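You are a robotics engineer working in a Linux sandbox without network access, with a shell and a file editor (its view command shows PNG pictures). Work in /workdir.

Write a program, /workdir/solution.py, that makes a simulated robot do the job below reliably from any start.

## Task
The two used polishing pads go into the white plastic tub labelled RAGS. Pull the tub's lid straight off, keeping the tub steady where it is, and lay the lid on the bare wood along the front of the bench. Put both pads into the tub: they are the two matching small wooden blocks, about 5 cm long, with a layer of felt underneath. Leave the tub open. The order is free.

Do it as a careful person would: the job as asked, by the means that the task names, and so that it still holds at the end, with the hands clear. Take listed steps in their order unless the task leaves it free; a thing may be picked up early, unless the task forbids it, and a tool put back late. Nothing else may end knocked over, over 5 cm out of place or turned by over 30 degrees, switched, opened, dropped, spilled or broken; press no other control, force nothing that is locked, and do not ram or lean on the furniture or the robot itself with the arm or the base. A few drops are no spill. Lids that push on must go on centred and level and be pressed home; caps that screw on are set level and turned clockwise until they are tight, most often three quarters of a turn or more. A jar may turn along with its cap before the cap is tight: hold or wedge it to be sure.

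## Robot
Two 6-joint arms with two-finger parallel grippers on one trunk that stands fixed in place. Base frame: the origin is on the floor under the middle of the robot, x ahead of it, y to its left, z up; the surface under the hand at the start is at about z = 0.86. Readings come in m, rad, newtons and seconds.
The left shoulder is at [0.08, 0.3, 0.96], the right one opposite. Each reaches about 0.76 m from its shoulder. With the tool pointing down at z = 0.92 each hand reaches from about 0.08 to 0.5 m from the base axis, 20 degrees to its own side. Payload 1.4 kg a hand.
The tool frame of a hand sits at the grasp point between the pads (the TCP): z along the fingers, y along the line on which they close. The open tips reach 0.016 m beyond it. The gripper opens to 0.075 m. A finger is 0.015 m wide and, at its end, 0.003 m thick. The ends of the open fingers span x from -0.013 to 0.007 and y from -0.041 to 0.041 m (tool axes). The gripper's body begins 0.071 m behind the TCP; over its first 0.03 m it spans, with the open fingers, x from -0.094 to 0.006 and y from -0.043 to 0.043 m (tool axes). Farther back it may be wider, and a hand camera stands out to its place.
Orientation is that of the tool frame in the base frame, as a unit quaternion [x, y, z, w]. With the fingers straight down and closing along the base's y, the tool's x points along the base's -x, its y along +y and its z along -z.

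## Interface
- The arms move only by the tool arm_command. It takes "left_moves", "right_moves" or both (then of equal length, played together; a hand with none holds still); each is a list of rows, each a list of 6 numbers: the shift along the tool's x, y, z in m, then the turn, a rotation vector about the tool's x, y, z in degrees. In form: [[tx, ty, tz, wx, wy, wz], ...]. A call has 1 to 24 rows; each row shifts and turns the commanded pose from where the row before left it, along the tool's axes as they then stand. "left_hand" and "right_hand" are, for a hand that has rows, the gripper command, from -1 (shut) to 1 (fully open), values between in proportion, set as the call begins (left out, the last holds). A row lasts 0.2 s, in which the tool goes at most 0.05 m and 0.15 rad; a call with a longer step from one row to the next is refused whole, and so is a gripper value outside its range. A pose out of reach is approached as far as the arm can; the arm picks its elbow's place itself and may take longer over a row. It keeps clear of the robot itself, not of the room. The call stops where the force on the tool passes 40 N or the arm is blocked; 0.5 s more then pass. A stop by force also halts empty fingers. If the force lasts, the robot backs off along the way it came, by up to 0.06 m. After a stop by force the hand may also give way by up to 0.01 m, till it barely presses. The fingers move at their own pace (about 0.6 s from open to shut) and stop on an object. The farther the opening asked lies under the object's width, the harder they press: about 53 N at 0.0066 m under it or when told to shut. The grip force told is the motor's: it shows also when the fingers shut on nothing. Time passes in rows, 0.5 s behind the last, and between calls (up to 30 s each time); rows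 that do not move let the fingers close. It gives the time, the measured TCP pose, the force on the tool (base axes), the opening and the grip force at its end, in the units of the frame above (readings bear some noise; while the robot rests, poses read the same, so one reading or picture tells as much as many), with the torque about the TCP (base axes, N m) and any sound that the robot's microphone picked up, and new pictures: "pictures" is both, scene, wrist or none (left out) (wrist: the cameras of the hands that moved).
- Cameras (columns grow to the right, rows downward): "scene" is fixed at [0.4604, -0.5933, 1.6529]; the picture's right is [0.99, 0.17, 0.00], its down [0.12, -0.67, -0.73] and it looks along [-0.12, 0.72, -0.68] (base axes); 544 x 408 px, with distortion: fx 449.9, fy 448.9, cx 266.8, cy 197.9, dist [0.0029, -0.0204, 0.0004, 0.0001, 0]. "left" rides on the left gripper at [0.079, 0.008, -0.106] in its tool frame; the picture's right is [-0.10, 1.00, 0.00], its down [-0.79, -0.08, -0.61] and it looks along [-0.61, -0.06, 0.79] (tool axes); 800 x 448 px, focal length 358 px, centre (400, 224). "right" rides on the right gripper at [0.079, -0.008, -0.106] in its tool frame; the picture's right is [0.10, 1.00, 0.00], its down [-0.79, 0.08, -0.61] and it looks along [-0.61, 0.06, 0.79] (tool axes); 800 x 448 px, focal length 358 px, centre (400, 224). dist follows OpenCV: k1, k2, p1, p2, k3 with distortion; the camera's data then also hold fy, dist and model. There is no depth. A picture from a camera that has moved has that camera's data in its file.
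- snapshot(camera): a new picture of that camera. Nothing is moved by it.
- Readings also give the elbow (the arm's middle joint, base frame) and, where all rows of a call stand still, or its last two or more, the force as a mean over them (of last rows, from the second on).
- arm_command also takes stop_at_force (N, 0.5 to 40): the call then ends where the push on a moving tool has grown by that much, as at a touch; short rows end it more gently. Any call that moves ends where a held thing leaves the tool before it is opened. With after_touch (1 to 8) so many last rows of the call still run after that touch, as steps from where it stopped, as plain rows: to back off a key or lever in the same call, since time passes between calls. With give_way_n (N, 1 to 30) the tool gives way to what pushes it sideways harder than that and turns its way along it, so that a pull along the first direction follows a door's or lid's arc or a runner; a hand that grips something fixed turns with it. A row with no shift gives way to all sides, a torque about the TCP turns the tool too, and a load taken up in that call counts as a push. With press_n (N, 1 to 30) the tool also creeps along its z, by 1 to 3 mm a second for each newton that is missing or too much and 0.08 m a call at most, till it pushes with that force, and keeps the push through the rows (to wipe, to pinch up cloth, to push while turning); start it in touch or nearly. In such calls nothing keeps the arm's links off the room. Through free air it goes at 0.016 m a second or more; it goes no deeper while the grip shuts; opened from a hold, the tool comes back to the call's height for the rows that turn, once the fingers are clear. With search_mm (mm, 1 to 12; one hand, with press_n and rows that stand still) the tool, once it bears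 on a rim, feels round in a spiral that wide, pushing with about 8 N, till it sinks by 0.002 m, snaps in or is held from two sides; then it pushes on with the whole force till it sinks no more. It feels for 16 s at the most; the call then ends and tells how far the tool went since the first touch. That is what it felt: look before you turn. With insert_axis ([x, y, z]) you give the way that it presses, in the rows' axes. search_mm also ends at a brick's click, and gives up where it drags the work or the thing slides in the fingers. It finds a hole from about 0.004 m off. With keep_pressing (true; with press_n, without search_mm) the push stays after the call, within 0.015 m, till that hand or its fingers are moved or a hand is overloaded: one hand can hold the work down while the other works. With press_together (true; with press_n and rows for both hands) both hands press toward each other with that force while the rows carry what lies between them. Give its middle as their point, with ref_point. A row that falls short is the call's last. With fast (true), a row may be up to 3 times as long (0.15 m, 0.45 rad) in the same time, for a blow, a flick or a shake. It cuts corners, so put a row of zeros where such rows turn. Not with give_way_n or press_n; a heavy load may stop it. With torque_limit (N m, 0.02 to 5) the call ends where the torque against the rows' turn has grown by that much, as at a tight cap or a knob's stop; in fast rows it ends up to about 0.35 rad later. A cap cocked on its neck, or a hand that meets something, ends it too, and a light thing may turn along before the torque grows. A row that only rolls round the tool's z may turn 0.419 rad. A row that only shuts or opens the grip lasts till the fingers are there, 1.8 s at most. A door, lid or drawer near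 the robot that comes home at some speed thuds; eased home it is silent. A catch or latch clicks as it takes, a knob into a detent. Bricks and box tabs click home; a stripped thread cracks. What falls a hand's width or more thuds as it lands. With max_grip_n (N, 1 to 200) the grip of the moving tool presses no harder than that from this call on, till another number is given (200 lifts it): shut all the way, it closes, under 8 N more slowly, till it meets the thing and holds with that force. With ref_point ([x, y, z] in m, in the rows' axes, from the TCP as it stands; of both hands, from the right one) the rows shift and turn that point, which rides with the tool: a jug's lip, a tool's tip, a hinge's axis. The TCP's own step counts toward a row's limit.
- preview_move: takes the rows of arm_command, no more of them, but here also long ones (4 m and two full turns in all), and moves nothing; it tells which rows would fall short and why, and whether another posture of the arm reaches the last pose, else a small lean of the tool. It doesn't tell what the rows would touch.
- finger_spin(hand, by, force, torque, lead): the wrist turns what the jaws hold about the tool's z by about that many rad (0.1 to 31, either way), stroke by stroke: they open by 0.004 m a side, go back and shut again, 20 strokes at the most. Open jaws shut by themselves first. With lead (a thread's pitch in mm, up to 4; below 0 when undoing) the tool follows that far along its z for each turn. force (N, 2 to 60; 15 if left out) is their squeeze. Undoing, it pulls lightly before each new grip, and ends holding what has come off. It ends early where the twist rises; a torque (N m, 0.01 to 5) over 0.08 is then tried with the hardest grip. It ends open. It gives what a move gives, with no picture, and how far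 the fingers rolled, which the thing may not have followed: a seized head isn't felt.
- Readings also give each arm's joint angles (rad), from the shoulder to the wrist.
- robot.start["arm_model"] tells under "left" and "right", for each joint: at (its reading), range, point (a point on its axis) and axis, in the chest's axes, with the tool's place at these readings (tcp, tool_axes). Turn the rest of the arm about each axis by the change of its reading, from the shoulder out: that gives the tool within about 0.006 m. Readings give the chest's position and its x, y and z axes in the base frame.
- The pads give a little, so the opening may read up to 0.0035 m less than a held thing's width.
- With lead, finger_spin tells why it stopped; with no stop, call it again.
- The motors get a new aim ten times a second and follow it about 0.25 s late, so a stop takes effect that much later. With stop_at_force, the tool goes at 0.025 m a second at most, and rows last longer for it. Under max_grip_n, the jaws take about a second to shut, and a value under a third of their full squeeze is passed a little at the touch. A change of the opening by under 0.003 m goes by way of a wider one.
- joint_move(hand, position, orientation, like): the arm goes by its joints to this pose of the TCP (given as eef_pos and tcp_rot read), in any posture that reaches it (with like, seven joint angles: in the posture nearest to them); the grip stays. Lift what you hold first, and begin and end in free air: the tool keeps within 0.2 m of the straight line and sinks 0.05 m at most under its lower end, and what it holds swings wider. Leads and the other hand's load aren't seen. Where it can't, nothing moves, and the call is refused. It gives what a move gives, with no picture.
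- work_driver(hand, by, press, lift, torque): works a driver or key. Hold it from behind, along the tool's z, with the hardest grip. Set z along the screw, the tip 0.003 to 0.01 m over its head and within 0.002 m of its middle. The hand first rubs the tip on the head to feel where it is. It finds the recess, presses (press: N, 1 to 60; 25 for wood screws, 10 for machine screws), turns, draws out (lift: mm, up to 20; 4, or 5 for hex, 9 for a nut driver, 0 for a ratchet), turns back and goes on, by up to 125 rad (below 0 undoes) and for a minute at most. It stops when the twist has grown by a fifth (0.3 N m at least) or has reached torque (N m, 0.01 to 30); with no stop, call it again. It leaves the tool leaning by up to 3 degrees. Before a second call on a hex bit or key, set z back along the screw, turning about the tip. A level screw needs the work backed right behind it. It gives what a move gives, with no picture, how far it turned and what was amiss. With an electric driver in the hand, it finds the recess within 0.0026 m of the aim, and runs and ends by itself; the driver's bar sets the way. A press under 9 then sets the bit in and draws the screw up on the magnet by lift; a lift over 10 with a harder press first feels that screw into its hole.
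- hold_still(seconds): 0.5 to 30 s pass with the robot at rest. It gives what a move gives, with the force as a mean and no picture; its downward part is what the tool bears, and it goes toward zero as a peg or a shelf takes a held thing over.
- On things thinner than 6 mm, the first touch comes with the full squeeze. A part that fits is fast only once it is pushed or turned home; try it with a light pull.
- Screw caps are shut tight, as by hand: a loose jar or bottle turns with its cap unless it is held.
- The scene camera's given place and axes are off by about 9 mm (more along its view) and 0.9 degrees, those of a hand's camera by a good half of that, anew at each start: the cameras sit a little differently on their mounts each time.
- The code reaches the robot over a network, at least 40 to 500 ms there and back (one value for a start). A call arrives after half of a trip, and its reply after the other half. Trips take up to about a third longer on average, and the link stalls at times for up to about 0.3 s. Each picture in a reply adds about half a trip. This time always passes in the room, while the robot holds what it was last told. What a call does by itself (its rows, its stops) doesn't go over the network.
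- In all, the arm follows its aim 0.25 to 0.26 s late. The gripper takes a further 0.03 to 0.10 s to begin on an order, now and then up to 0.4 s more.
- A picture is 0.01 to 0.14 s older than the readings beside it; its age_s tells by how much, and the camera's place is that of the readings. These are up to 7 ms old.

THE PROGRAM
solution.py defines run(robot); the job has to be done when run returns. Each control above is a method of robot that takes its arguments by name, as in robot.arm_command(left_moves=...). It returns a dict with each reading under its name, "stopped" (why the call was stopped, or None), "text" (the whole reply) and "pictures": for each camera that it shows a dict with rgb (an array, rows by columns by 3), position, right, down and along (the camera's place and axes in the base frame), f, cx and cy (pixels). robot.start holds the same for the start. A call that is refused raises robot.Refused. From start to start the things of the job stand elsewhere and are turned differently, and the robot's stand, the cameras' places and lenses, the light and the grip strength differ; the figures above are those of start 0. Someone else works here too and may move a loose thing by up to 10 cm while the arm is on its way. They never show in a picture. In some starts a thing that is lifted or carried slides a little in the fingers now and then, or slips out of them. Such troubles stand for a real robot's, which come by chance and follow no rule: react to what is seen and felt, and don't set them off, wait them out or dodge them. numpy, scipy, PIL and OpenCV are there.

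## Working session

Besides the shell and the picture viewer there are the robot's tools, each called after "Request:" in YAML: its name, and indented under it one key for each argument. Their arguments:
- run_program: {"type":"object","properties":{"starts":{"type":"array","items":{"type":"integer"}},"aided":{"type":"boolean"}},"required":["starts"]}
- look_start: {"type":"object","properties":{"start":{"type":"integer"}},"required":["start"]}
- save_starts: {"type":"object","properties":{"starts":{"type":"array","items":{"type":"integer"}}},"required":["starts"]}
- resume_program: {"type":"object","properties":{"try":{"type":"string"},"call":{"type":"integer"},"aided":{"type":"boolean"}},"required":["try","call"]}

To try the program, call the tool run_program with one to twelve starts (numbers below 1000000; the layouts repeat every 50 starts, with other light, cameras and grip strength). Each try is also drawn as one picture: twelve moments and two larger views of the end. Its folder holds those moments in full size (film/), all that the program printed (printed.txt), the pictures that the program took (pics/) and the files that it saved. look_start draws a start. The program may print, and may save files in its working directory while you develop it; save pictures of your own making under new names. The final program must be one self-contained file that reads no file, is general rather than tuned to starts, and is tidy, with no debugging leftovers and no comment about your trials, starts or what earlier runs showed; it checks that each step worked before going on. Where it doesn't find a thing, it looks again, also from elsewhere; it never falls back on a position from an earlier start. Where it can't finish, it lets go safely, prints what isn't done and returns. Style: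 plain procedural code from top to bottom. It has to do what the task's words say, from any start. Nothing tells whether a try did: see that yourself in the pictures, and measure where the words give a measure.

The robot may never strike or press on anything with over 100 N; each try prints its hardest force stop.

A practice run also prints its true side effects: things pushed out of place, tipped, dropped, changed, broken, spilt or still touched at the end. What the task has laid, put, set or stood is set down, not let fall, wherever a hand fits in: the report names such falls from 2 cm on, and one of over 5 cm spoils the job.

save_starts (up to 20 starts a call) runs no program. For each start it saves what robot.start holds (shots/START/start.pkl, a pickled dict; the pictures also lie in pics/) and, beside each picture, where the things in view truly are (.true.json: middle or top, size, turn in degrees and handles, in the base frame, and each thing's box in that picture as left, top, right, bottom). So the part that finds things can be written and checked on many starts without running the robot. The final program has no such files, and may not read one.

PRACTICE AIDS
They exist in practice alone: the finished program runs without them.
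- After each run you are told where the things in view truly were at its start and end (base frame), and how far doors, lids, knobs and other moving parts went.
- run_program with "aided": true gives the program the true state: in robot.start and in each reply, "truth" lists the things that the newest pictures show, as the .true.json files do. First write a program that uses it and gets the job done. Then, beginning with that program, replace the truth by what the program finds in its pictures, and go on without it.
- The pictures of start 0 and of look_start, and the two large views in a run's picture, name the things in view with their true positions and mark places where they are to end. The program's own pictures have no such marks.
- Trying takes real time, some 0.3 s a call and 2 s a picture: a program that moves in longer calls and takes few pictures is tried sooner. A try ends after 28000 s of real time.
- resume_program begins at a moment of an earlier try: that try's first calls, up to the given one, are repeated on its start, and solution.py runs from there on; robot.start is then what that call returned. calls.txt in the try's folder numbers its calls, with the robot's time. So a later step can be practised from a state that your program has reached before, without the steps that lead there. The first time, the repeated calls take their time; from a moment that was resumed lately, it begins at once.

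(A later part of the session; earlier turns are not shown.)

```bash
cd /workdir; ls; wc -l src/*.py solution.py; cat src/a_geometry.py src/b_motion.py
```

```text
dev
m.png
m0.png
m1.png
pics
runs
shots
solution.py
src
start0
tab.py
   198 src/a_geometry.py
   177 src/b_motion.py
   343 src/c_vision.py
   183 src/d_plans.py
   177 src/e_looks.py
   196 src/f_job.py
  1373 solution.py
  2647 total
"""Open the RAGS tub, lay its lid on the bare wood and put the two polishing pads into it.

The tub is wider than a gripper opens, so both hands steady it by pressing on opposite walls.
One of them eases the lid up from under its brim, pinches it and lifts it straight off.
"""
from types import SimpleNamespace

import cv2
import numpy as np
from scipy.spatial.transform import Rotation

UP = np.array([0.0, 0.0, 1.0])
BENCH = 0.86
STRIP_DEPTH = 0.24
TUB_HALF = np.array([0.064, 0.047])
TUB_HEIGHT = 0.15
RIM = BENCH + TUB_HEIGHT
LID_HALF = np.array([0.068, 0.050])
LID_THICKNESS = 0.007
PAD_SIZE = np.array([0.052, 0.032, 0.028])
TUB_SCORE = 0.38
LID_SCORE = 0.5
PAD_SCORE = 0.28

SIDE = {"left": 1, "right": -1}
OTHER = {"left": "right", "right": "left"}
FULL_OPENING = 0.075
FINGER_POINTS = 28
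TIP = np.array([0.002, 0.0, 0.0155])
WRIST_TO_TCP = np.array([0.044, 0.0, 0.1663])
LINKS = np.array([0.264, 0.2523, 0.074])
ELBOW_BEND = 0.2404
JOINT_LOW = np.array([-2.5, -1.536, 0.035, -1.536, -1.536, -2.06])
JOINT_HIGH = np.array([2.5, 2.06, 3.05, 1.536, 1.536, 2.06])
JOINT_STIFFNESS = np.array([80.0, 80.0, 80.0, 10.0, 10.0, 10.0])
JOINT_TORQUE = np.array([12.0, 12.0, 12.0, 1.9, 2.3, 2.0])
JOINT_STICTION = np.array([0.003, 0.009, 0.0045, 0.003, 0.004, 0.004])


class Setback(Exception):
    """A step did not work out; the message says what was seen or felt."""


# ---------------------------------------------------------------- geometry


def spin(axis, angle):
    """Rotation matrices about a coordinate axis (0, 1 or 2) for an array of angles."""
    angle = np.asarray(angle, float)
    i, j = (axis + 1) % 3, (axis + 2) % 3
    R = np.zeros(angle.shape + (3, 3))
    R[..., axis, axis] = 1
    R[..., i, i] = R[..., j, j] = np.cos(angle)
    R[..., j, i] = np.sin(angle)
    R[..., i, j] = -np.sin(angle)
    return R


def turn(vector):
    return Rotation.from_rotvec(vector).as_matrix()


def turn_vector(R):
    return Rotation.from_matrix(R).as_rotvec()


def heading(angle):
    return spin(2, angle)[..., 0]


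def wrap(angle, period=2 * np.pi):
    return (angle + period / 2) % period - period / 2


def length(v):
    return np.linalg.norm(v, axis=-1)


def combinations(*values):
    return [v.ravel() for v in np.meshgrid(*values, indexing="ij")]


def attitude(azimuth, pitch, roll=0.0):
    """Tool axes with the fingers toward azimuth, pitch below level; at roll 0 the camera is underneath."""
    return spin(2, azimuth) @ spin(1, np.pi / 2 + pitch) @ spin(2, roll)


def place(p, R, points):
    """Points given in the frames (p, R), in base axes; p and R may be batches."""
    return p[..., None, :] + points @ np.swapaxes(R, -1, -2)


def on_bench(thing, height=0.0):
    """The point above a thing that stands at (x, y, yaw)."""
    return np.array([thing[0], thing[1], BENCH]) + np.multiply.outer(height, UP)


def outside(points, thing, half, corner):
    """Signed distance, seen from above, to a rounded rectangle at (x, y, yaw)."""
    d = np.abs((points - on_bench(thing)) @ spin(2, thing[2])[:, :2]) - half + corner
    return length(np.maximum(d, 0)) + np.minimum(d.max(-1), 0) - corner


# ---------------------------------------------------------------- arm model


def arm_pose(hand, q):
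    """TCP position, tool axes and the places of shoulder, elbow and both wrist joints."""
    base = spin(2, q[..., 0])
    pitch = np.cumsum(q[..., 1:4], -1) - [0, ELBOW_BEND, 0]
    links = np.stack([np.sin(pitch), 0 * pitch, np.cos(pitch)], -1) * LINKS[:, None]
    joints = np.concatenate([0 * links[..., :1, :], np.cumsum(links, -2)], -2) + [0.02, 0, 0]
    joints = place(np.array([0.06, 0.3 * SIDE[hand], 0.96]), base, joints)
    R = base @ spin(1, pitch[..., 2]) @ spin(0, q[..., 4]) @ spin(2, q[..., 5])
    return joints[..., 3, :] + R @ WRIST_TO_TCP, R, joints


def arm_angles(hand, p, R):
    """Joint angles for a tool pose; a pose out of reach gives a straight elbow."""
    wrist = p - R @ WRIST_TO_TCP - [0.06, 0.3 * SIDE[hand], 0.96]
    azimuth = np.arctan2(wrist[..., 1], wrist[..., 0])
    M = spin(2, -azimuth) @ R
    pitch = np.arctan2(M[..., 0, 2], M[..., 2, 2]) % (2 * np.pi)
    r = length(wrist[..., :2]) - 0.02 - LINKS[2] * np.sin(pitch)
    z = wrist[..., 2] - LINKS[2] * np.cos(pitch)
    a, b = LINKS[:2]
    bend = np.arccos(np.clip((r * r + z * z - a * a - b * b) / (2 * a * b), -1, 1))
    shoulder = np.arctan2(r, z) - np.arctan2(b * np.sin(bend), a + b * np.cos(bend))
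    elbow = bend + ELBOW_BEND
    swing = -np.arcsin(np.clip(M[..., 1, 2], -1, 1))
    roll = np.arctan2(M[..., 1, 0], M[..., 1, 1])
    return np.stack([azimuth, shoulder, elbow, pitch - shoulder - elbow, swing, roll], -1)


def slack(q):
    """How far, in rad, a posture is from a joint limit or a straight elbow."""
    return np.minimum(np.minimum(q - JOINT_LOW, JOINT_HIGH - q).min(-1), q[..., 2] - ELBOW_BEND - 0.2)


def joint_torques(hand, q, force):
    """The joint torques with which the fingertips exert a force."""
    p, R, joints = arm_pose(hand, q)
    side = spin(2, q[..., 0])[..., 1]
    swing = (R @ spin(2, -q[..., 5]))[..., 0]
    axes = np.stack([0 * side + UP, side, side, side, swing, R[..., 2]], -2)
    pivots = joints[..., [0, 0, 1, 2, 3, 3], :]
    pivots[..., 0, :] = [0.06, 0.3 * SIDE[hand], 0.96]
    levers = (p + R @ TIP)[..., None, :] - pivots
    return (np.cross(axes, levers) * np.asarray(force)[..., None, :]).sum(-1)


def finger_points(opening):
    """Points along the edges of both fingers, tip first, in tool axes."""
    back = np.array([0.0, 0.012, 0.024, 0.036, 0.052, 0.07, 0.086])
    thickness = np.interp(back, [0, 0.028, 0.051, 0.086], [0.003, 0.007, 0.016, 0.027])
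    flare = np.interp(back, [0, 0.015, 0.037, 0.086], [-0.004, -0.017, -0.031, -0.09])
    edges = [(0 * back + 0.008, thickness), (flare, thickness / 2)]
    points = np.array([np.column_stack([x, s * (opening / 2 + y), TIP[2] - back]) for x, y in edges for s in (1, -1)])
    return points.transpose(1, 0, 2).reshape(-1, 3)


def arm_spheres(hand, q, opening, load=()):
    """Centres and radii of spheres that cover the fingers, the hand, its load and the arm."""
    p, R, joints = arm_pose(hand, q)
    body = [[x, y, -0.086, 0.016] for x in (-0.08, -0.044, -0.008) for y in (-0.03, 0.03)]
    body += [[-0.044, 0, -0.125, 0.04], [0.03, 0, -0.12, 0.014], [0.079, 0, -0.112, 0.02]]
    fingers = finger_points(opening)
    tool = np.vstack([np.column_stack([fingers, 0 * fingers[:, 0]]), body, np.reshape(load, (-1, 4))])
    shares = np.array([[0.5, 0.5, 0, 0], [0, 1, 0, 0], [0, 0.75, 0.25, 0], [0, 0.5, 0.5, 0],
                       [0, 0.25, 0.75, 0], [0, 0, 1, 0], [0, 0, 0, 1]])
    motor = joints[..., 3:, :] - 0.055 * (R @ spin(2, -q[..., 5]))[..., None, :, 0]
    centres = np.concatenate([place(p, R, tool[:, :3]), shares @ joints, motor], -2)
    return centres, np.r_[tool[:, 3], 0.04, 0.06, 0.045, 0.04, 0.04, 0.048, 0.042, 0.045]


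def room_gap(s, centres, radii):
    """Distance of each sphere from the bench, the things on the mat and the robot's own stand."""
    x, y, z = np.moveaxis(centres, -1, 0)
    mat = s.strip + STRIP_DEPTH / 2
    gaps = [z - BENCH,
            np.hypot(np.maximum(mat + 0.02 - x, 0), np.maximum(z - BENCH - 0.035, 0)),
            np.hypot(np.maximum(mat + 0.11 - x, 0), np.maximum(z - BENCH - 0.11, 0)),
            np.hypot(x, y) - 0.06]
    return np.min(gaps, 0) - radii


def tub_gap(s, centres, radii, hollow=False):
    """Distance of each sphere from the tub; when hollow, from its wall alone."""
    aside = outside(centres, s.tub, TUB_HALF + (0 if hollow else 0.004), 0.018)
    above = centres[..., 2] - RIM - (0 if hollow else LID_THICKNESS)
    return np.hypot(np.abs(aside) if hollow else np.maximum(aside, 0), np.maximum(above, 0)) - radii


def pads_gap(pads, centres, radii):
    """Distance of each sphere from the given pads."""
    above = np.maximum(centres[..., 2] - BENCH - PAD_SIZE[2], 0)
    gaps = [np.hypot(np.maximum(outside(centres, pad, PAD_SIZE[:2] / 2, 0), 0), above) for pad in pads]
    return np.min(gaps + [1 + above], 0) - radii


# ---------------------------------------------------------------- moving


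def tool_pose(s, hand):
    return np.array(s.reading[hand + "_eef_pos"]), Rotation.from_quat(s.reading[hand + "_tcp_rot"]).as_matrix()


def posture(s, hand):
    return arm_angles(hand, *tool_pose(s, hand))


def opening_of(s, hand):
    return s.reading[hand + "_gripper_width"]


def true_pose(s, hand):
    """The tool's pose, corrected by what the hand's camera last saw."""
    p, R = tool_pose(s, hand)
    return p + s.error[hand][0], s.error[hand][1] @ R


def as_read(s, hand, p, R):
    """What the readings show when the tool truly is at this pose."""
    return p - s.error[hand][0], s.error[hand][1].T @ R


def play(s, paths, rest=1, openings=None):
    """Command each hand through its poses, one a row; a stop is a setback."""
    rows = {}
    for hand, (p, R) in paths.items():
        p, R = np.vstack([s.aim[hand][0], p]), np.concatenate([[s.aim[hand][1]], R])
        back = np.swapaxes(R[:-1], 1, 2)
        shifts = (back @ np.diff(p, axis=0)[..., None])[..., 0]
        rows[hand] = np.hstack([shifts, np.degrees(turn_vector(back @ R[1:]))]).tolist() + [[0.0] * 6] * rest
    grips = {hand + "_hand": 2 * opening / FULL_OPENING - 1 for hand, opening in (openings or {}).items()}
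    for first in range(0, max(map(len, rows.values())), 24):
        try:
            s.reading = s.robot.arm_command(**{hand + "_moves": r[first:first + 24] for hand, r in rows.items()}, **grips)
            trouble = s.reading["stopped"] or ("out of reach" in s.reading["text"] and "a pose was out of reach")
            s.heard += str(s.reading.get("heard") or "")
        except s.robot.Refused as refusal:
            trouble = f"a move was refused: {refusal}"
        if trouble:
            s.aim.update({hand: tool_pose(s, hand) for hand in paths})
            raise Setback(trouble)
    s.aim.update({hand: (p[-1], R[-1]) for hand, (p, R) in paths.items()})


def glide(s, goals, step=0.01, **options):
    """Take the commands of the hands in straight lines to their goals, given as the readings show them."""
    turns = {hand: turn_vector(s.aim[hand][1].T @ R) for hand, (p, R) in goals.items()}
    rows = max(max(length(p - s.aim[hand][0]) / step, length(turns[hand]) / 0.08) for hand, (p, R) in goals.items())
    shares = np.linspace(0, 1, int(rows) + 2)[1:, None]
    play(s, {hand: (s.aim[hand][0] + shares * (p - s.aim[hand][0]), s.aim[hand][1] @ turn(shares * turns[hand]))
             for hand, (p, R) in goals.items()}, **options)


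def shift_hand(s, hand, vector, step=0.01, **options):
    glide(s, {hand: (s.aim[hand][0] + vector, s.aim[hand][1])}, step, **options)


def set_grip(s, hand, opening, rest=3):
    shift_hand(s, hand, np.zeros(3), rest=rest, openings={hand: opening})


def settle(s, goals, step=0.008, tries=3, near=0.0012):
    """Bring the hands to true poses, leading each joint's command by what its friction holds back."""
    for _ in range(tries):
        aims = {}
        for hand, pose in goals.items():
            p, R = as_read(s, hand, *pose)
            here, axes = tool_pose(s, hand)
            if length(p - here) > near or length(turn_vector(axes.T @ R)) > 0.02:
                wanted, now = arm_angles(hand, p, R), posture(s, hand)
                lag = np.clip(arm_angles(hand, *s.aim[hand]) - now, -3 * JOINT_STICTION, 3 * JOINT_STICTION)
                way = np.sign(wanted - now)
                lead = np.where(np.abs(wanted - now) < 0.001, lag, way * np.maximum(JOINT_STICTION, lag * way))
                aims[hand] = arm_pose(hand, wanted + lead)[:2]
        if not aims:
            return
        glide(s, aims, step)


def press(s, rests, forces):
    """Command the hands so far past the postures in which they rest that they push with these forces."""
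    paths = {}
    for hand, q in rests.items():
        loaded = q + joint_torques(hand, q, forces[hand]) / JOINT_STIFFNESS
        paths[hand] = arm_pose(hand, np.linspace(arm_angles(hand, *s.aim[hand]), loaded, 6)[1:])[:2]
    play(s, paths)


def clearance(s, hand, q):
    """How much of the room that it needs an arm has in these postures: 1 or more is enough."""
    centres, radii = arm_spheres(hand, q, opening_of(s, hand), s.load[hand])
    centres = centres + s.error[hand][0]
    others, other_radii = arm_spheres(OTHER[hand], posture(s, OTHER[hand]), opening_of(s, OTHER[hand]))
    near = slice(FINGER_POINTS - 4, None)
    between = length(centres[..., ::2, None, :] - others[near]) - radii[::2, None] - other_radii[near]
    gaps = [room_gap(s, centres, radii).min(-1) / 0.035, pads_gap(s.pads, centres, radii).min(-1) / 0.03,
            between.min((-1, -2)) / 0.04, slack(q) / 0.1]
    if s.tub is not None:
        gaps.append(tub_gap(s, centres, radii).min(-1) / 0.055)
    if len(s.load[hand]):
        carried = centres[..., -8 - len(s.load[hand]):-8, 0].mean(-1)
        gaps.append((carried - s.strip + STRIP_DEPTH / 2) / 0.06)
    return np.min(gaps, 0)


def route(s, hand, first, last):
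    """The shortest chain of postures from first to last that keeps as clear as its ends allow."""
    needed = np.minimum(clearance(s, hand, np.array([first, last])) - 0.05, 1)
    shares = np.linspace(0, 1, 25)
    wanted = np.minimum(np.minimum(needed[0] + 3 * shares, needed[1] + 3 * (1 - shares)), 1)
    spread = np.array([0.3, 0.35, 0.35, 0.4, 0.3, 0.3])
    nudges = np.random.default_rng(0).normal(size=(300, 6)) * spread * np.linspace(0, 1.6, 300)[:, None]
    best = -np.inf, None
    for middle in (first + last) / 2 + nudges:
        chain = np.vstack([np.linspace(first, middle, 13)[:-1], np.linspace(middle, last, 13)])
        spare = (clearance(s, hand, chain) - wanted).min()
        if spare > best[0]:
            best = spare, middle
        if spare >= 0:
            break
    if best[0] < -0.5:
        raise Setback(f"the {hand} arm has no clear way to its goal")
    return [first, best[1], last]


def joint_path(hand, chain, step):
    """Tool poses along a chain of postures, evenly paced and at most step apart."""
    dense = np.vstack([np.linspace(a, b, 60) for a, b in zip(chain, chain[1:])])
    p, R, _ = arm_pose(hand, dense)
    turning = np.maximum(length(turn_vector(np.swapaxes(R[:-1], 1, 2) @ R[1:])), np.abs(np.diff(dense, axis=0)).max(1))
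    pace = np.r_[0, np.cumsum(np.maximum(length(np.diff(p, axis=0)) / step, turning / 0.12))]
    marks = np.linspace(0, pace[-1], int(pace[-1]) + 2)[1:]
    return arm_pose(hand, np.column_stack([np.interp(marks, pace, angles) for angles in dense.T]))[:2]


def travel(s, hand, p, R, step=0.035, **options):
    """Move a hand through free air to a true pose."""
    chain = route(s, hand, arm_angles(hand, *s.aim[hand]), arm_angles(hand, *as_read(s, hand, p, R)))
    play(s, {hand: joint_path(hand, chain, step)}, **options)
    here = tool_pose(s, hand)
    if length(here[0] - s.aim[hand][0]) > 0.03:
        s.aim[hand] = here
        raise Setback(f"the {hand} hand did not get to where it was sent")


def back_off(s, hand):
    """Take a hand that is close to something a short straight way into the open."""
    p, R = s.aim[hand] = tool_pose(s, hand)
    here = true_pose(s, hand)[0]
    if s.tub is not None and outside(here, s.tub, TUB_HALF - 0.012, 0.01) < 0 and here[2] < RIM + 0.04:
        shift_hand(s, hand, (RIM + 0.05 - here[2]) * UP, rest=0)
    elif clearance(s, hand, posture(s, hand)) < 0.7:
        ways = np.vstack([-R[:, 2], np.column_stack(combinations([-1, 0], [-1, 0, 1], [0.2, 1]))])
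        ways = 0.06 * ways / length(ways)[:, None]
        lines = p + ways[:, None] * np.array([0.1, 0.2, 0.4, 0.7, 1])[:, None]
        q = arm_angles(hand, lines, np.broadcast_to(R, lines.shape + (3,)))
        room = np.minimum(clearance(s, hand, q), 1.2).sum(1) + 5 * ways @ [-1, SIDE[hand], 0] - 10 * (slack(q).min(1) < 0)
        shift_hand(s, hand, ways[room.argmax()], step=0.015, rest=0)


def forget_error(s, hand):
    s.error[hand] = np.zeros(3), np.eye(3)


def park(s, hand):
    """Draw a hand back from the bench, out of the scene camera's way."""
    back_off(s, hand)
    forget_error(s, hand)
    p = np.array([0.25, 0.43 * SIDE[hand], 1.06])
    if length(s.aim[hand][0] - p) > 0.03:
        travel(s, hand, p, attitude(0.5 * SIDE[hand], 0.95))
```

```bash
cd /workdir; cat src/c_vision.py
```

```text
# ---------------------------------------------------------------- pictures

YELLOW, WARM, BRIGHT = range(3)


def camera_pose(picture):
    axes = np.column_stack([picture["right"], picture["down"], picture["along"]])
    return np.array(picture["position"], float), Rotation.from_matrix(axes).as_matrix()


def project(view, points, camera=None):
    t, R = camera or view.camera
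    local = (points - t) @ R
    flat = local[..., :2] / np.maximum(local[..., 2:], 0.01)
    r2 = np.minimum((flat ** 2).sum(-1, keepdims=True), 1.5)
    return flat * (1 + view.lens[0] * r2 + view.lens[1] * r2 ** 2) * view.focal + view.centre


def sample(image, pixels):
    """Bilinear image values at an array of pixel positions."""
    rows = np.asarray(pixels, np.float32).reshape(len(pixels), -1, 2)
    values = cv2.remap(image, rows, None, cv2.INTER_LINEAR, borderMode=cv2.BORDER_REPLICATE)
    return values.reshape(pixels.shape[:-1] + image.shape[2:])


def in_sight(view, pixels):
    """Which pixel positions lie in the picture and aren't covered by the robot."""
    size = np.array(view.hidden.shape[::-1])
    whole = np.clip(pixels, 0, size - 1).astype(int)
    return ((pixels > 2) & (pixels < size - 3)).all(-1) & (view.hidden[whole[..., 1], whole[..., 0]] == 0)


def make_view(picture):
    """A picture with its camera model, its colour gradients and the maps that tell wood from plastic."""
    rgb = cv2.GaussianBlur(picture["rgb"].astype(np.float32), (0, 0), 0.9)
    red, green, blue = np.moveaxis(np.log(rgb + 5), -1, 0)
    yellow = green - blue
    tone = np.dstack([np.log(rgb + 25), 1.2 * yellow * rgb[..., 1] / (rgb[..., 1] + 12)])
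    return SimpleNamespace(
        camera=camera_pose(picture), lens=picture.get("dist", (0, 0)),
        focal=np.array([picture["f"], picture.get("fy", picture["f"])]),
        centre=np.array([picture["cx"], picture["cy"]]),
        gx=cv2.Sobel(tone, cv2.CV_32F, 1, 0) / 8, gy=cv2.Sobel(tone, cv2.CV_32F, 0, 1) / 8,
        colour=np.dstack([yellow, red - blue, green]), hidden=np.zeros(yellow.shape, np.uint8))


def hide_robot(s, view, own_hand, depth):
    """Mark the pixels that are covered by parts of the robot nearer to the camera than depth."""
    t, R = view.camera
    for hand in SIDE:
        centres, radii = arm_spheres(hand, posture(s, hand), opening_of(s, hand), s.load[hand])
        distances = (centres - t) @ R[:, 2]
        pixels = np.clip(project(view, centres), -4000, 4000).astype(np.int32)
        doubt = 0.003 if hand == own_hand else 0.015
        if hand == own_hand or 0.05 < distances[0] < depth:
            for finger in (pixels[0:FINGER_POINTS:2], pixels[1:FINGER_POINTS:2]):
                hull = cv2.convexHull(finger.copy())
                cv2.fillConvexPoly(view.hidden, hull, 1)
                cv2.polylines(view.hidden, [hull], True, 1, int(2 * doubt * view.focal[0] / distances[0]))
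        for pixel, radius, distance in zip(pixels, radii, distances):
            if radius and radius + 0.02 < distance < depth:
                cv2.circle(view.hidden, pixel.tolist(), int((radius + doubt) * view.focal[0] / distance), 1, -1)


def hide_tub(view, tub):
    """Mark the pixels that are covered by the tub."""
    loops = [rounded_loop(LID_HALF + 0.004, 0.022, height)[0] for height in (0, TUB_HEIGHT + LID_THICKNESS)]
    pixels = np.clip(project(view, place(on_bench(tub), spin(2, tub[2]), np.vstack(loops))), -4000, 4000)
    cv2.fillConvexPoly(view.hidden, cv2.convexHull(pixels.astype(np.int32)), 1)


# ---------------------------------------------------------------- outlines of the things


def rounded_loop(half, corner, height, counts=(14, 9, 5)):
    """Points and outward normals round a level rounded rectangle."""
    points, normals = [], []
    for side in range(4):
        a, b = np.subtract(half, corner)[:: 1 - 2 * (side % 2)]
        arc = heading((np.arange(counts[2]) + 0.5) / counts[2] * np.pi / 2)
        along = 1 - (2 * np.arange(counts[side % 2]) + 1) / counts[side % 2]
        out = np.vstack([arc, np.tile([0, 1, 0], (len(along), 1))])
        core = np.vstack([np.tile([a, b, height], (len(arc), 1)), np.outer(along, [a, 0, 0]) + [0, b, height]])
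        points.append((core + corner * out) @ spin(2, side * np.pi / 2).T)
        normals.append(out @ spin(2, side * np.pi / 2).T)
    return np.vstack(points), np.vstack(normals)


def prism_edges(eye, loops, body, heights, counts=(14, 9, 5)):
    """Points and directions of the edges that an upright body shows to the eye.

    Each loop is (half sizes, corner radius, height, whether its far side shows from above).
    """
    edges = []
    for half, corner, height, on_top in loops:
        points, normals = rounded_loop(half, corner, height, counts)
        shows = (((eye - points) * normals).sum(1) > 0.01) | (on_top and eye[2] > height + 0.012)
        edges.append(np.hstack([points, np.cross(UP, normals)])[shows])
    points = rounded_loop(*body, 0, (1, 1, 30))[0]
    bearing = wrap(np.arctan2(*(points - eye)[:, 1::-1].T) - np.arctan2(-eye[1], -eye[0]))
    for flank in (bearing.argmin(), bearing.argmax()):
        edges.append(np.r_[points[flank], UP] + np.outer(heights, [0, 0, 1, 0, 0, 0]))
    edges = np.vstack(edges)
    return edges[:, :3], edges[:, 3:]


def tub_edges(eye, top):
    foot = [((0.0646, 0.0462), 0.0178, 0.0232, False), ((0.0622, 0.0452), 0.018, 0, False)]
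    return prism_edges(eye, top + foot, ((0.0628, 0.0452), 0.012), np.linspace(0.03, 0.142, 20))


def shut_tub_edges(eye):
    return tub_edges(eye, [(LID_HALF, 0.022, TUB_HEIGHT + LID_THICKNESS, True), (LID_HALF, 0.022, TUB_HEIGHT, False)])


def open_tub_edges(eye):
    return tub_edges(eye, [(TUB_HALF, 0.018, TUB_HEIGHT, True), (TUB_HALF - 0.003, 0.015, TUB_HEIGHT, True)])


def lid_edges(eye):
    return prism_edges(eye, [(LID_HALF, 0.022, LID_THICKNESS, True)], (LID_HALF, 0.022), [0.003])


def pad_edges(eye):
    half = PAD_SIZE[:2] / 2
    loops = [(half - 0.001, 0.003, PAD_SIZE[2] - 0.001, True), (half, 0.002, 0.005, False), (half, 0.002, 0, False)]
    return prism_edges(eye, loops, (half, 0.003), np.linspace(0.007, 0.024, 5), (9, 6, 1))


def finger_edges(opening):
    corners = np.array([[-0.0306, 0, -0.021], [-0.0165, 0, 0.0011], [-0.0042, 0, 0.0148], [0.0076, 0, 0.0157],
                        [0.0079, 0.0021, 0.0129], [0.0079, 0.0068, -0.0132], [0.0079, 0.016, -0.0355]])
    points, directions = [], []
    for side in (-1, 1):
        chain = (corners + [0, opening / 2, 0]) * [1, side, 1]
        for a, b, count in zip(chain, chain[1:], (8, 6, 4, 2, 7, 8)):
            points.append(a + np.outer((np.arange(count) + 0.5) / count, b - a))
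            directions.append(np.tile((b - a) / length(b - a), (count, 1)))
    return np.vstack(points), np.vstack(directions)


# ---------------------------------------------------------------- fitting outlines to pictures


def nudged(camera, step):
    return camera[0] + step[3:], turn(step[:3]) @ camera[1]


def edge_pixels(view, points, directions, camera):
    """Where edges fall in the picture, and their normals there."""
    pixels = project(view, points, camera)
    along = project(view, points + 0.001 * directions, camera) - pixels
    return pixels, along[..., ::-1] * [-1, 1] / (length(along)[..., None] + 1e-9)


def edge_strength(gx, gy, nx, ny):
    """From 0 to 1: how clear an edge the gradients show across the normal."""
    across = np.maximum(length(gx * nx + gy * ny) - length(gx * ny - gy * nx), 0)
    return across / (across + 0.04)


def edge_profiles(view, pixels, normals, reach):
    offsets = np.arange(-reach, reach + 0.1, 0.5)
    line = pixels[:, None] + offsets[:, None] * normals[:, None]
    return offsets, edge_strength(sample(view.gx, line), sample(view.gy, line), *normals.T[..., None, None])


def nearest_edges(view, pixels, normals, reach):
    """The offset along each normal to the likeliest edge, and how much it is worth."""
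    offsets, strength = edge_profiles(view, pixels, normals, reach + 1)
    before, here, after = strength[:, :-2], strength[:, 1:-1], strength[:, 2:]
    worth = here * (here >= np.maximum(before, after)) * np.exp(-0.5 * (offsets[1:-1] / (0.6 * reach)) ** 2)
    peaks = offsets[1:-1] + 0.25 * np.clip((after - before) / np.maximum(2 * here - before - after, 1e-6), -1, 1)
    best = np.arange(len(pixels)), worth.argmax(1)
    return peaks[best], worth[best]


def edge_jacobian(view, points, normals, camera):
    """How far edges move along their normals as the camera turns and shifts."""
    here = project(view, points, camera)
    return np.column_stack([((project(view, points, nudged(camera, 1e-5 * step)) - here) * normals).sum(1) / 1e-5
                            for step in np.eye(6)])


def fit_camera(view, edges, camera, step, reaches, doubt):
    """Refine the step that takes a camera, given in a thing's axes, to where the thing's edges fit."""
    stiffness = np.diag(np.repeat(4 / np.square(doubt), 3))
    for reach in reaches:
        trial = nudged(camera, step)
        points, directions = edges(trial[0])
        pixels, normals = edge_pixels(view, points, directions, trial)
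        seen = in_sight(view, pixels)
        if seen.sum() < 20:
            return 0.0, step
        offsets, worth = nearest_edges(view, pixels[seen], normals[seen], reach)
        J = edge_jacobian(view, points[seen], normals[seen], trial)
        change = np.zeros(6)
        for _ in range(4):
            weighted = J.T * worth / (1 + ((offsets - J @ change) / (0.35 * reach)) ** 2)
            change = np.linalg.solve(weighted @ J + stiffness, weighted @ offsets - stiffness @ step)
        step = step + change
    return (worth * np.exp(-0.5 * (offsets - J @ change) ** 2)).sum() / (seen.sum() + 8), step


def edge_maps(view, grain):
    """Blurred edge strengths for eight directions; what the robot hides counts as faintly likely."""
    maps = []
    for angle in np.arange(8) * np.pi / 8:
        strength = edge_strength(view.gx, view.gy, np.float32(np.cos(angle)), np.float32(np.sin(angle)))
        strength = cv2.GaussianBlur(cv2.dilate(strength, np.ones((grain // 2 * 2 + 1,) * 2)), (0, 0), grain / 2)
        maps.append(np.pad(np.where(view.hidden, 0.15, strength)[1:-1, 1:-1], 1, constant_values=0.15))
    return np.array(maps, np.float32)


def edge_votes(maps, pixels, normals):
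    """The mean of the edge maps along outlines."""
    layers = np.round(np.arctan2(normals[..., 1], normals[..., 0]) * 8 / np.pi).astype(int) % 8
    pixels = np.clip(pixels + 0.5, 0, np.array(maps.shape[:0:-1]) - 1).astype(int)
    return maps[layers, pixels[..., 1], pixels[..., 0]].mean(-1)


def rough_fits(view, maps, edges, camera, reach, grain, rolls, shifts):
    """Try an outline all round its expected place, rolled and at other distances: (score, step) pairs."""
    points, directions = edges(camera[0])
    gaze = points.mean(0) - camera[0]
    angles = np.arange(-reach / length(gaze), reach / length(gaze), grain / view.focal[0])
    gaze /= length(gaze)
    sideways = np.cross(gaze, camera[1][:, 1])
    pans = np.array([sideways, np.cross(gaze, sideways)]) / length(sideways)
    grid = np.column_stack(combinations(angles, angles))
    fits = []
    for roll, shift in zip(*combinations(rolls, shifts)):
        step = np.r_[gaze * roll, gaze * shift]
        pixels, normals = edge_pixels(view, points, directions, nudged(camera, step))
        slopes = [(project(view, points, nudged(camera, step + np.r_[0.01 * pan, 0, 0, 0])) - pixels) / 0.01
                  for pan in pans]
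        scores = edge_votes(maps, pixels + np.tensordot(grid, slopes, 1), normals)
        fits += [(scores[i], step + np.r_[grid[i] @ pans, 0, 0, 0]) for i in np.argsort(-scores)[:2]]
    return fits


def camera_at(view, thing):
    """The view's camera in the axes of a thing that stands at (x, y, yaw)."""
    R = spin(2, thing[2])
    return (view.camera[0] - on_bench(thing)) @ R, R.T @ view.camera[1]


def standing_place(view, camera, height):
    """The (x, y, yaw) of a thing, from the camera in its axes: where its middle's ray meets that height."""
    R = view.camera[1] @ camera[1].T
    ray = R @ (height * UP - camera[0])
    middle = view.camera[0] + ray * (BENCH + height - view.camera[0][2]) / ray[2]
    return np.r_[middle[:2], np.arctan2(R[1, 0] - R[0, 1], R[0, 0] + R[1, 1])]


def outline_scores(view, maps, edges, places, yaw):
    """How well the edge maps bear out an outline at each of these places, which lie near each other."""
    points, directions = edges(camera_at(view, [*places.mean(0)[:2], yaw])[0])
    few = slice(None, None, len(points) // 30)
    points = places[:, None] + points[few] @ spin(2, yaw).T
    return edge_votes(maps, *edge_pixels(view, points, directions[few] @ spin(2, yaw).T, view.camera))


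def search(view, edges, places, height, count=6):
    """Look for a thing of that height all over these places on the bench: (score, (x, y, yaw)), best first."""
    maps = edge_maps(view, 4)
    distinct = maps - 0.6 * maps.mean(0)
    places = places[in_sight(view, project(view, places + height / 2 * UP))]
    places = places[np.argsort(places[:, 1])]
    if len(places) < 8:
        return []
    yaws = np.radians(np.arange(0, 180, 12))
    scores = np.vstack([np.column_stack([outline_scores(view, distinct, edges, part, yaw) for yaw in yaws])
                        for part in np.array_split(places, 8)])
    found = []
    for _ in range(count):
        i, j = np.unravel_index(scores.argmax(), scores.shape)
        if scores[i, j] < 0:
            break
        thing = np.r_[places[i, :2], yaws[j]]
        scores[length(places - places[i]) < 0.025] = -1
        fits = []
        for twist in (-0.15, 0, 0.15):
            camera = camera_at(view, thing + [0, 0, twist])
            step = max(rough_fits(view, maps, edges, camera, 0.012, 2, 0, [-0.02, 0, 0.02]), key=lambda fit: fit[0])[1]
            score, step = fit_camera(view, edges, camera, step, (4, 3, 2, 2), (0.06, 0.04))
            fits.append((score, standing_place(view, nudged(camera, step), height / 2)))
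        found.append(max(fits, key=lambda fit: fit[0]))
    return sorted(found, key=lambda fit: -fit[0])


def bench_grid(xs, ys):
    return np.column_stack(combinations(xs, ys, BENCH))


def find_strip(view):
    """The x of the middle of the bare wood between the bench's edge and the mat, or None."""
    xs = np.arange(0.2, 0.9, 0.005)
    pixels = project(view, bench_grid(xs, np.arange(-0.6, 0.35, 0.01))).reshape(len(xs), -1, 2)
    seen = in_sight(view, pixels)
    known = seen.sum(1) > 8
    if known.sum() < 40:
        return None
    warm = [np.quantile(row[ok], 0.75) for row, ok in zip(sample(view.colour, pixels)[known, :, WARM], seen[known])]
    warm = np.interp(xs, xs[known], warm)
    depth = round(STRIP_DEPTH / 0.005) + 2
    best = 0.2, None
    for i in range(6, len(xs) - depth - 6):
        wood, mat, floor = warm[i:i + depth], warm[i + depth + 1:i + depth + 6], warm[i - 6:i - 1]
        contrast = wood.mean() + 0.5 * wood[-5:].mean() - 1.2 * mat.mean() - 0.3 * floor.mean()
        if contrast > best[0]:
            best = contrast, xs[i] + STRIP_DEPTH / 2
    return best[1]


def wood_colour(s, view):
    """The median yellowness, warmth and brightness of the bare wood in a view."""
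    pixels = project(view, bench_grid(s.strip + np.linspace(-0.08, 0.08, 9), np.arange(-0.5, 0.4, 0.02)))
    seen = in_sight(view, pixels)
    return np.median(sample(view.colour, pixels)[seen] if seen.any() else view.colour.reshape(-1, 3), axis=0)


def padlike(view, wood, places):
    """Which places show a wooden top and, toward the camera, a wooden side that is darker or yellower."""
    toward = (view.camera[0] - places) * [1, 1, 0]
    toward /= length(toward)[:, None]
    points = places[:, None] + toward[:, None] * np.c_[[0, -0.008, 0.018]] + np.outer([0.027, 0.027, 0.015], UP)
    top, beyond, side = np.moveaxis(sample(view.colour, project(view, points)) - wood, 1, 0)
    wooden = np.min([top[:, WARM], beyond[:, WARM], side[:, WARM]], 0) > -0.3 * wood[WARM]
    return wooden & (side[:, YELLOW] + 0.5 * (top[:, BRIGHT] - side[:, BRIGHT]) > 0.1)


def find_pads(s, view, places):
    """The pads that a view shows at these places on the bench, as (x, y, yaw), the likeliest first."""
    wood = wood_colour(s, view)
    pads = []
    for score, pad in search(view, pad_edges, places[padlike(view, wood, places)], PAD_SIZE[2]):
        on_mat = pad[0] > s.strip + STRIP_DEPTH / 2
        if score > PAD_SCORE + 0.12 * on_mat and all(length((pad - other)[:2]) > 0.028 for other in pads):
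            pads.append(pad)
    return pads
```

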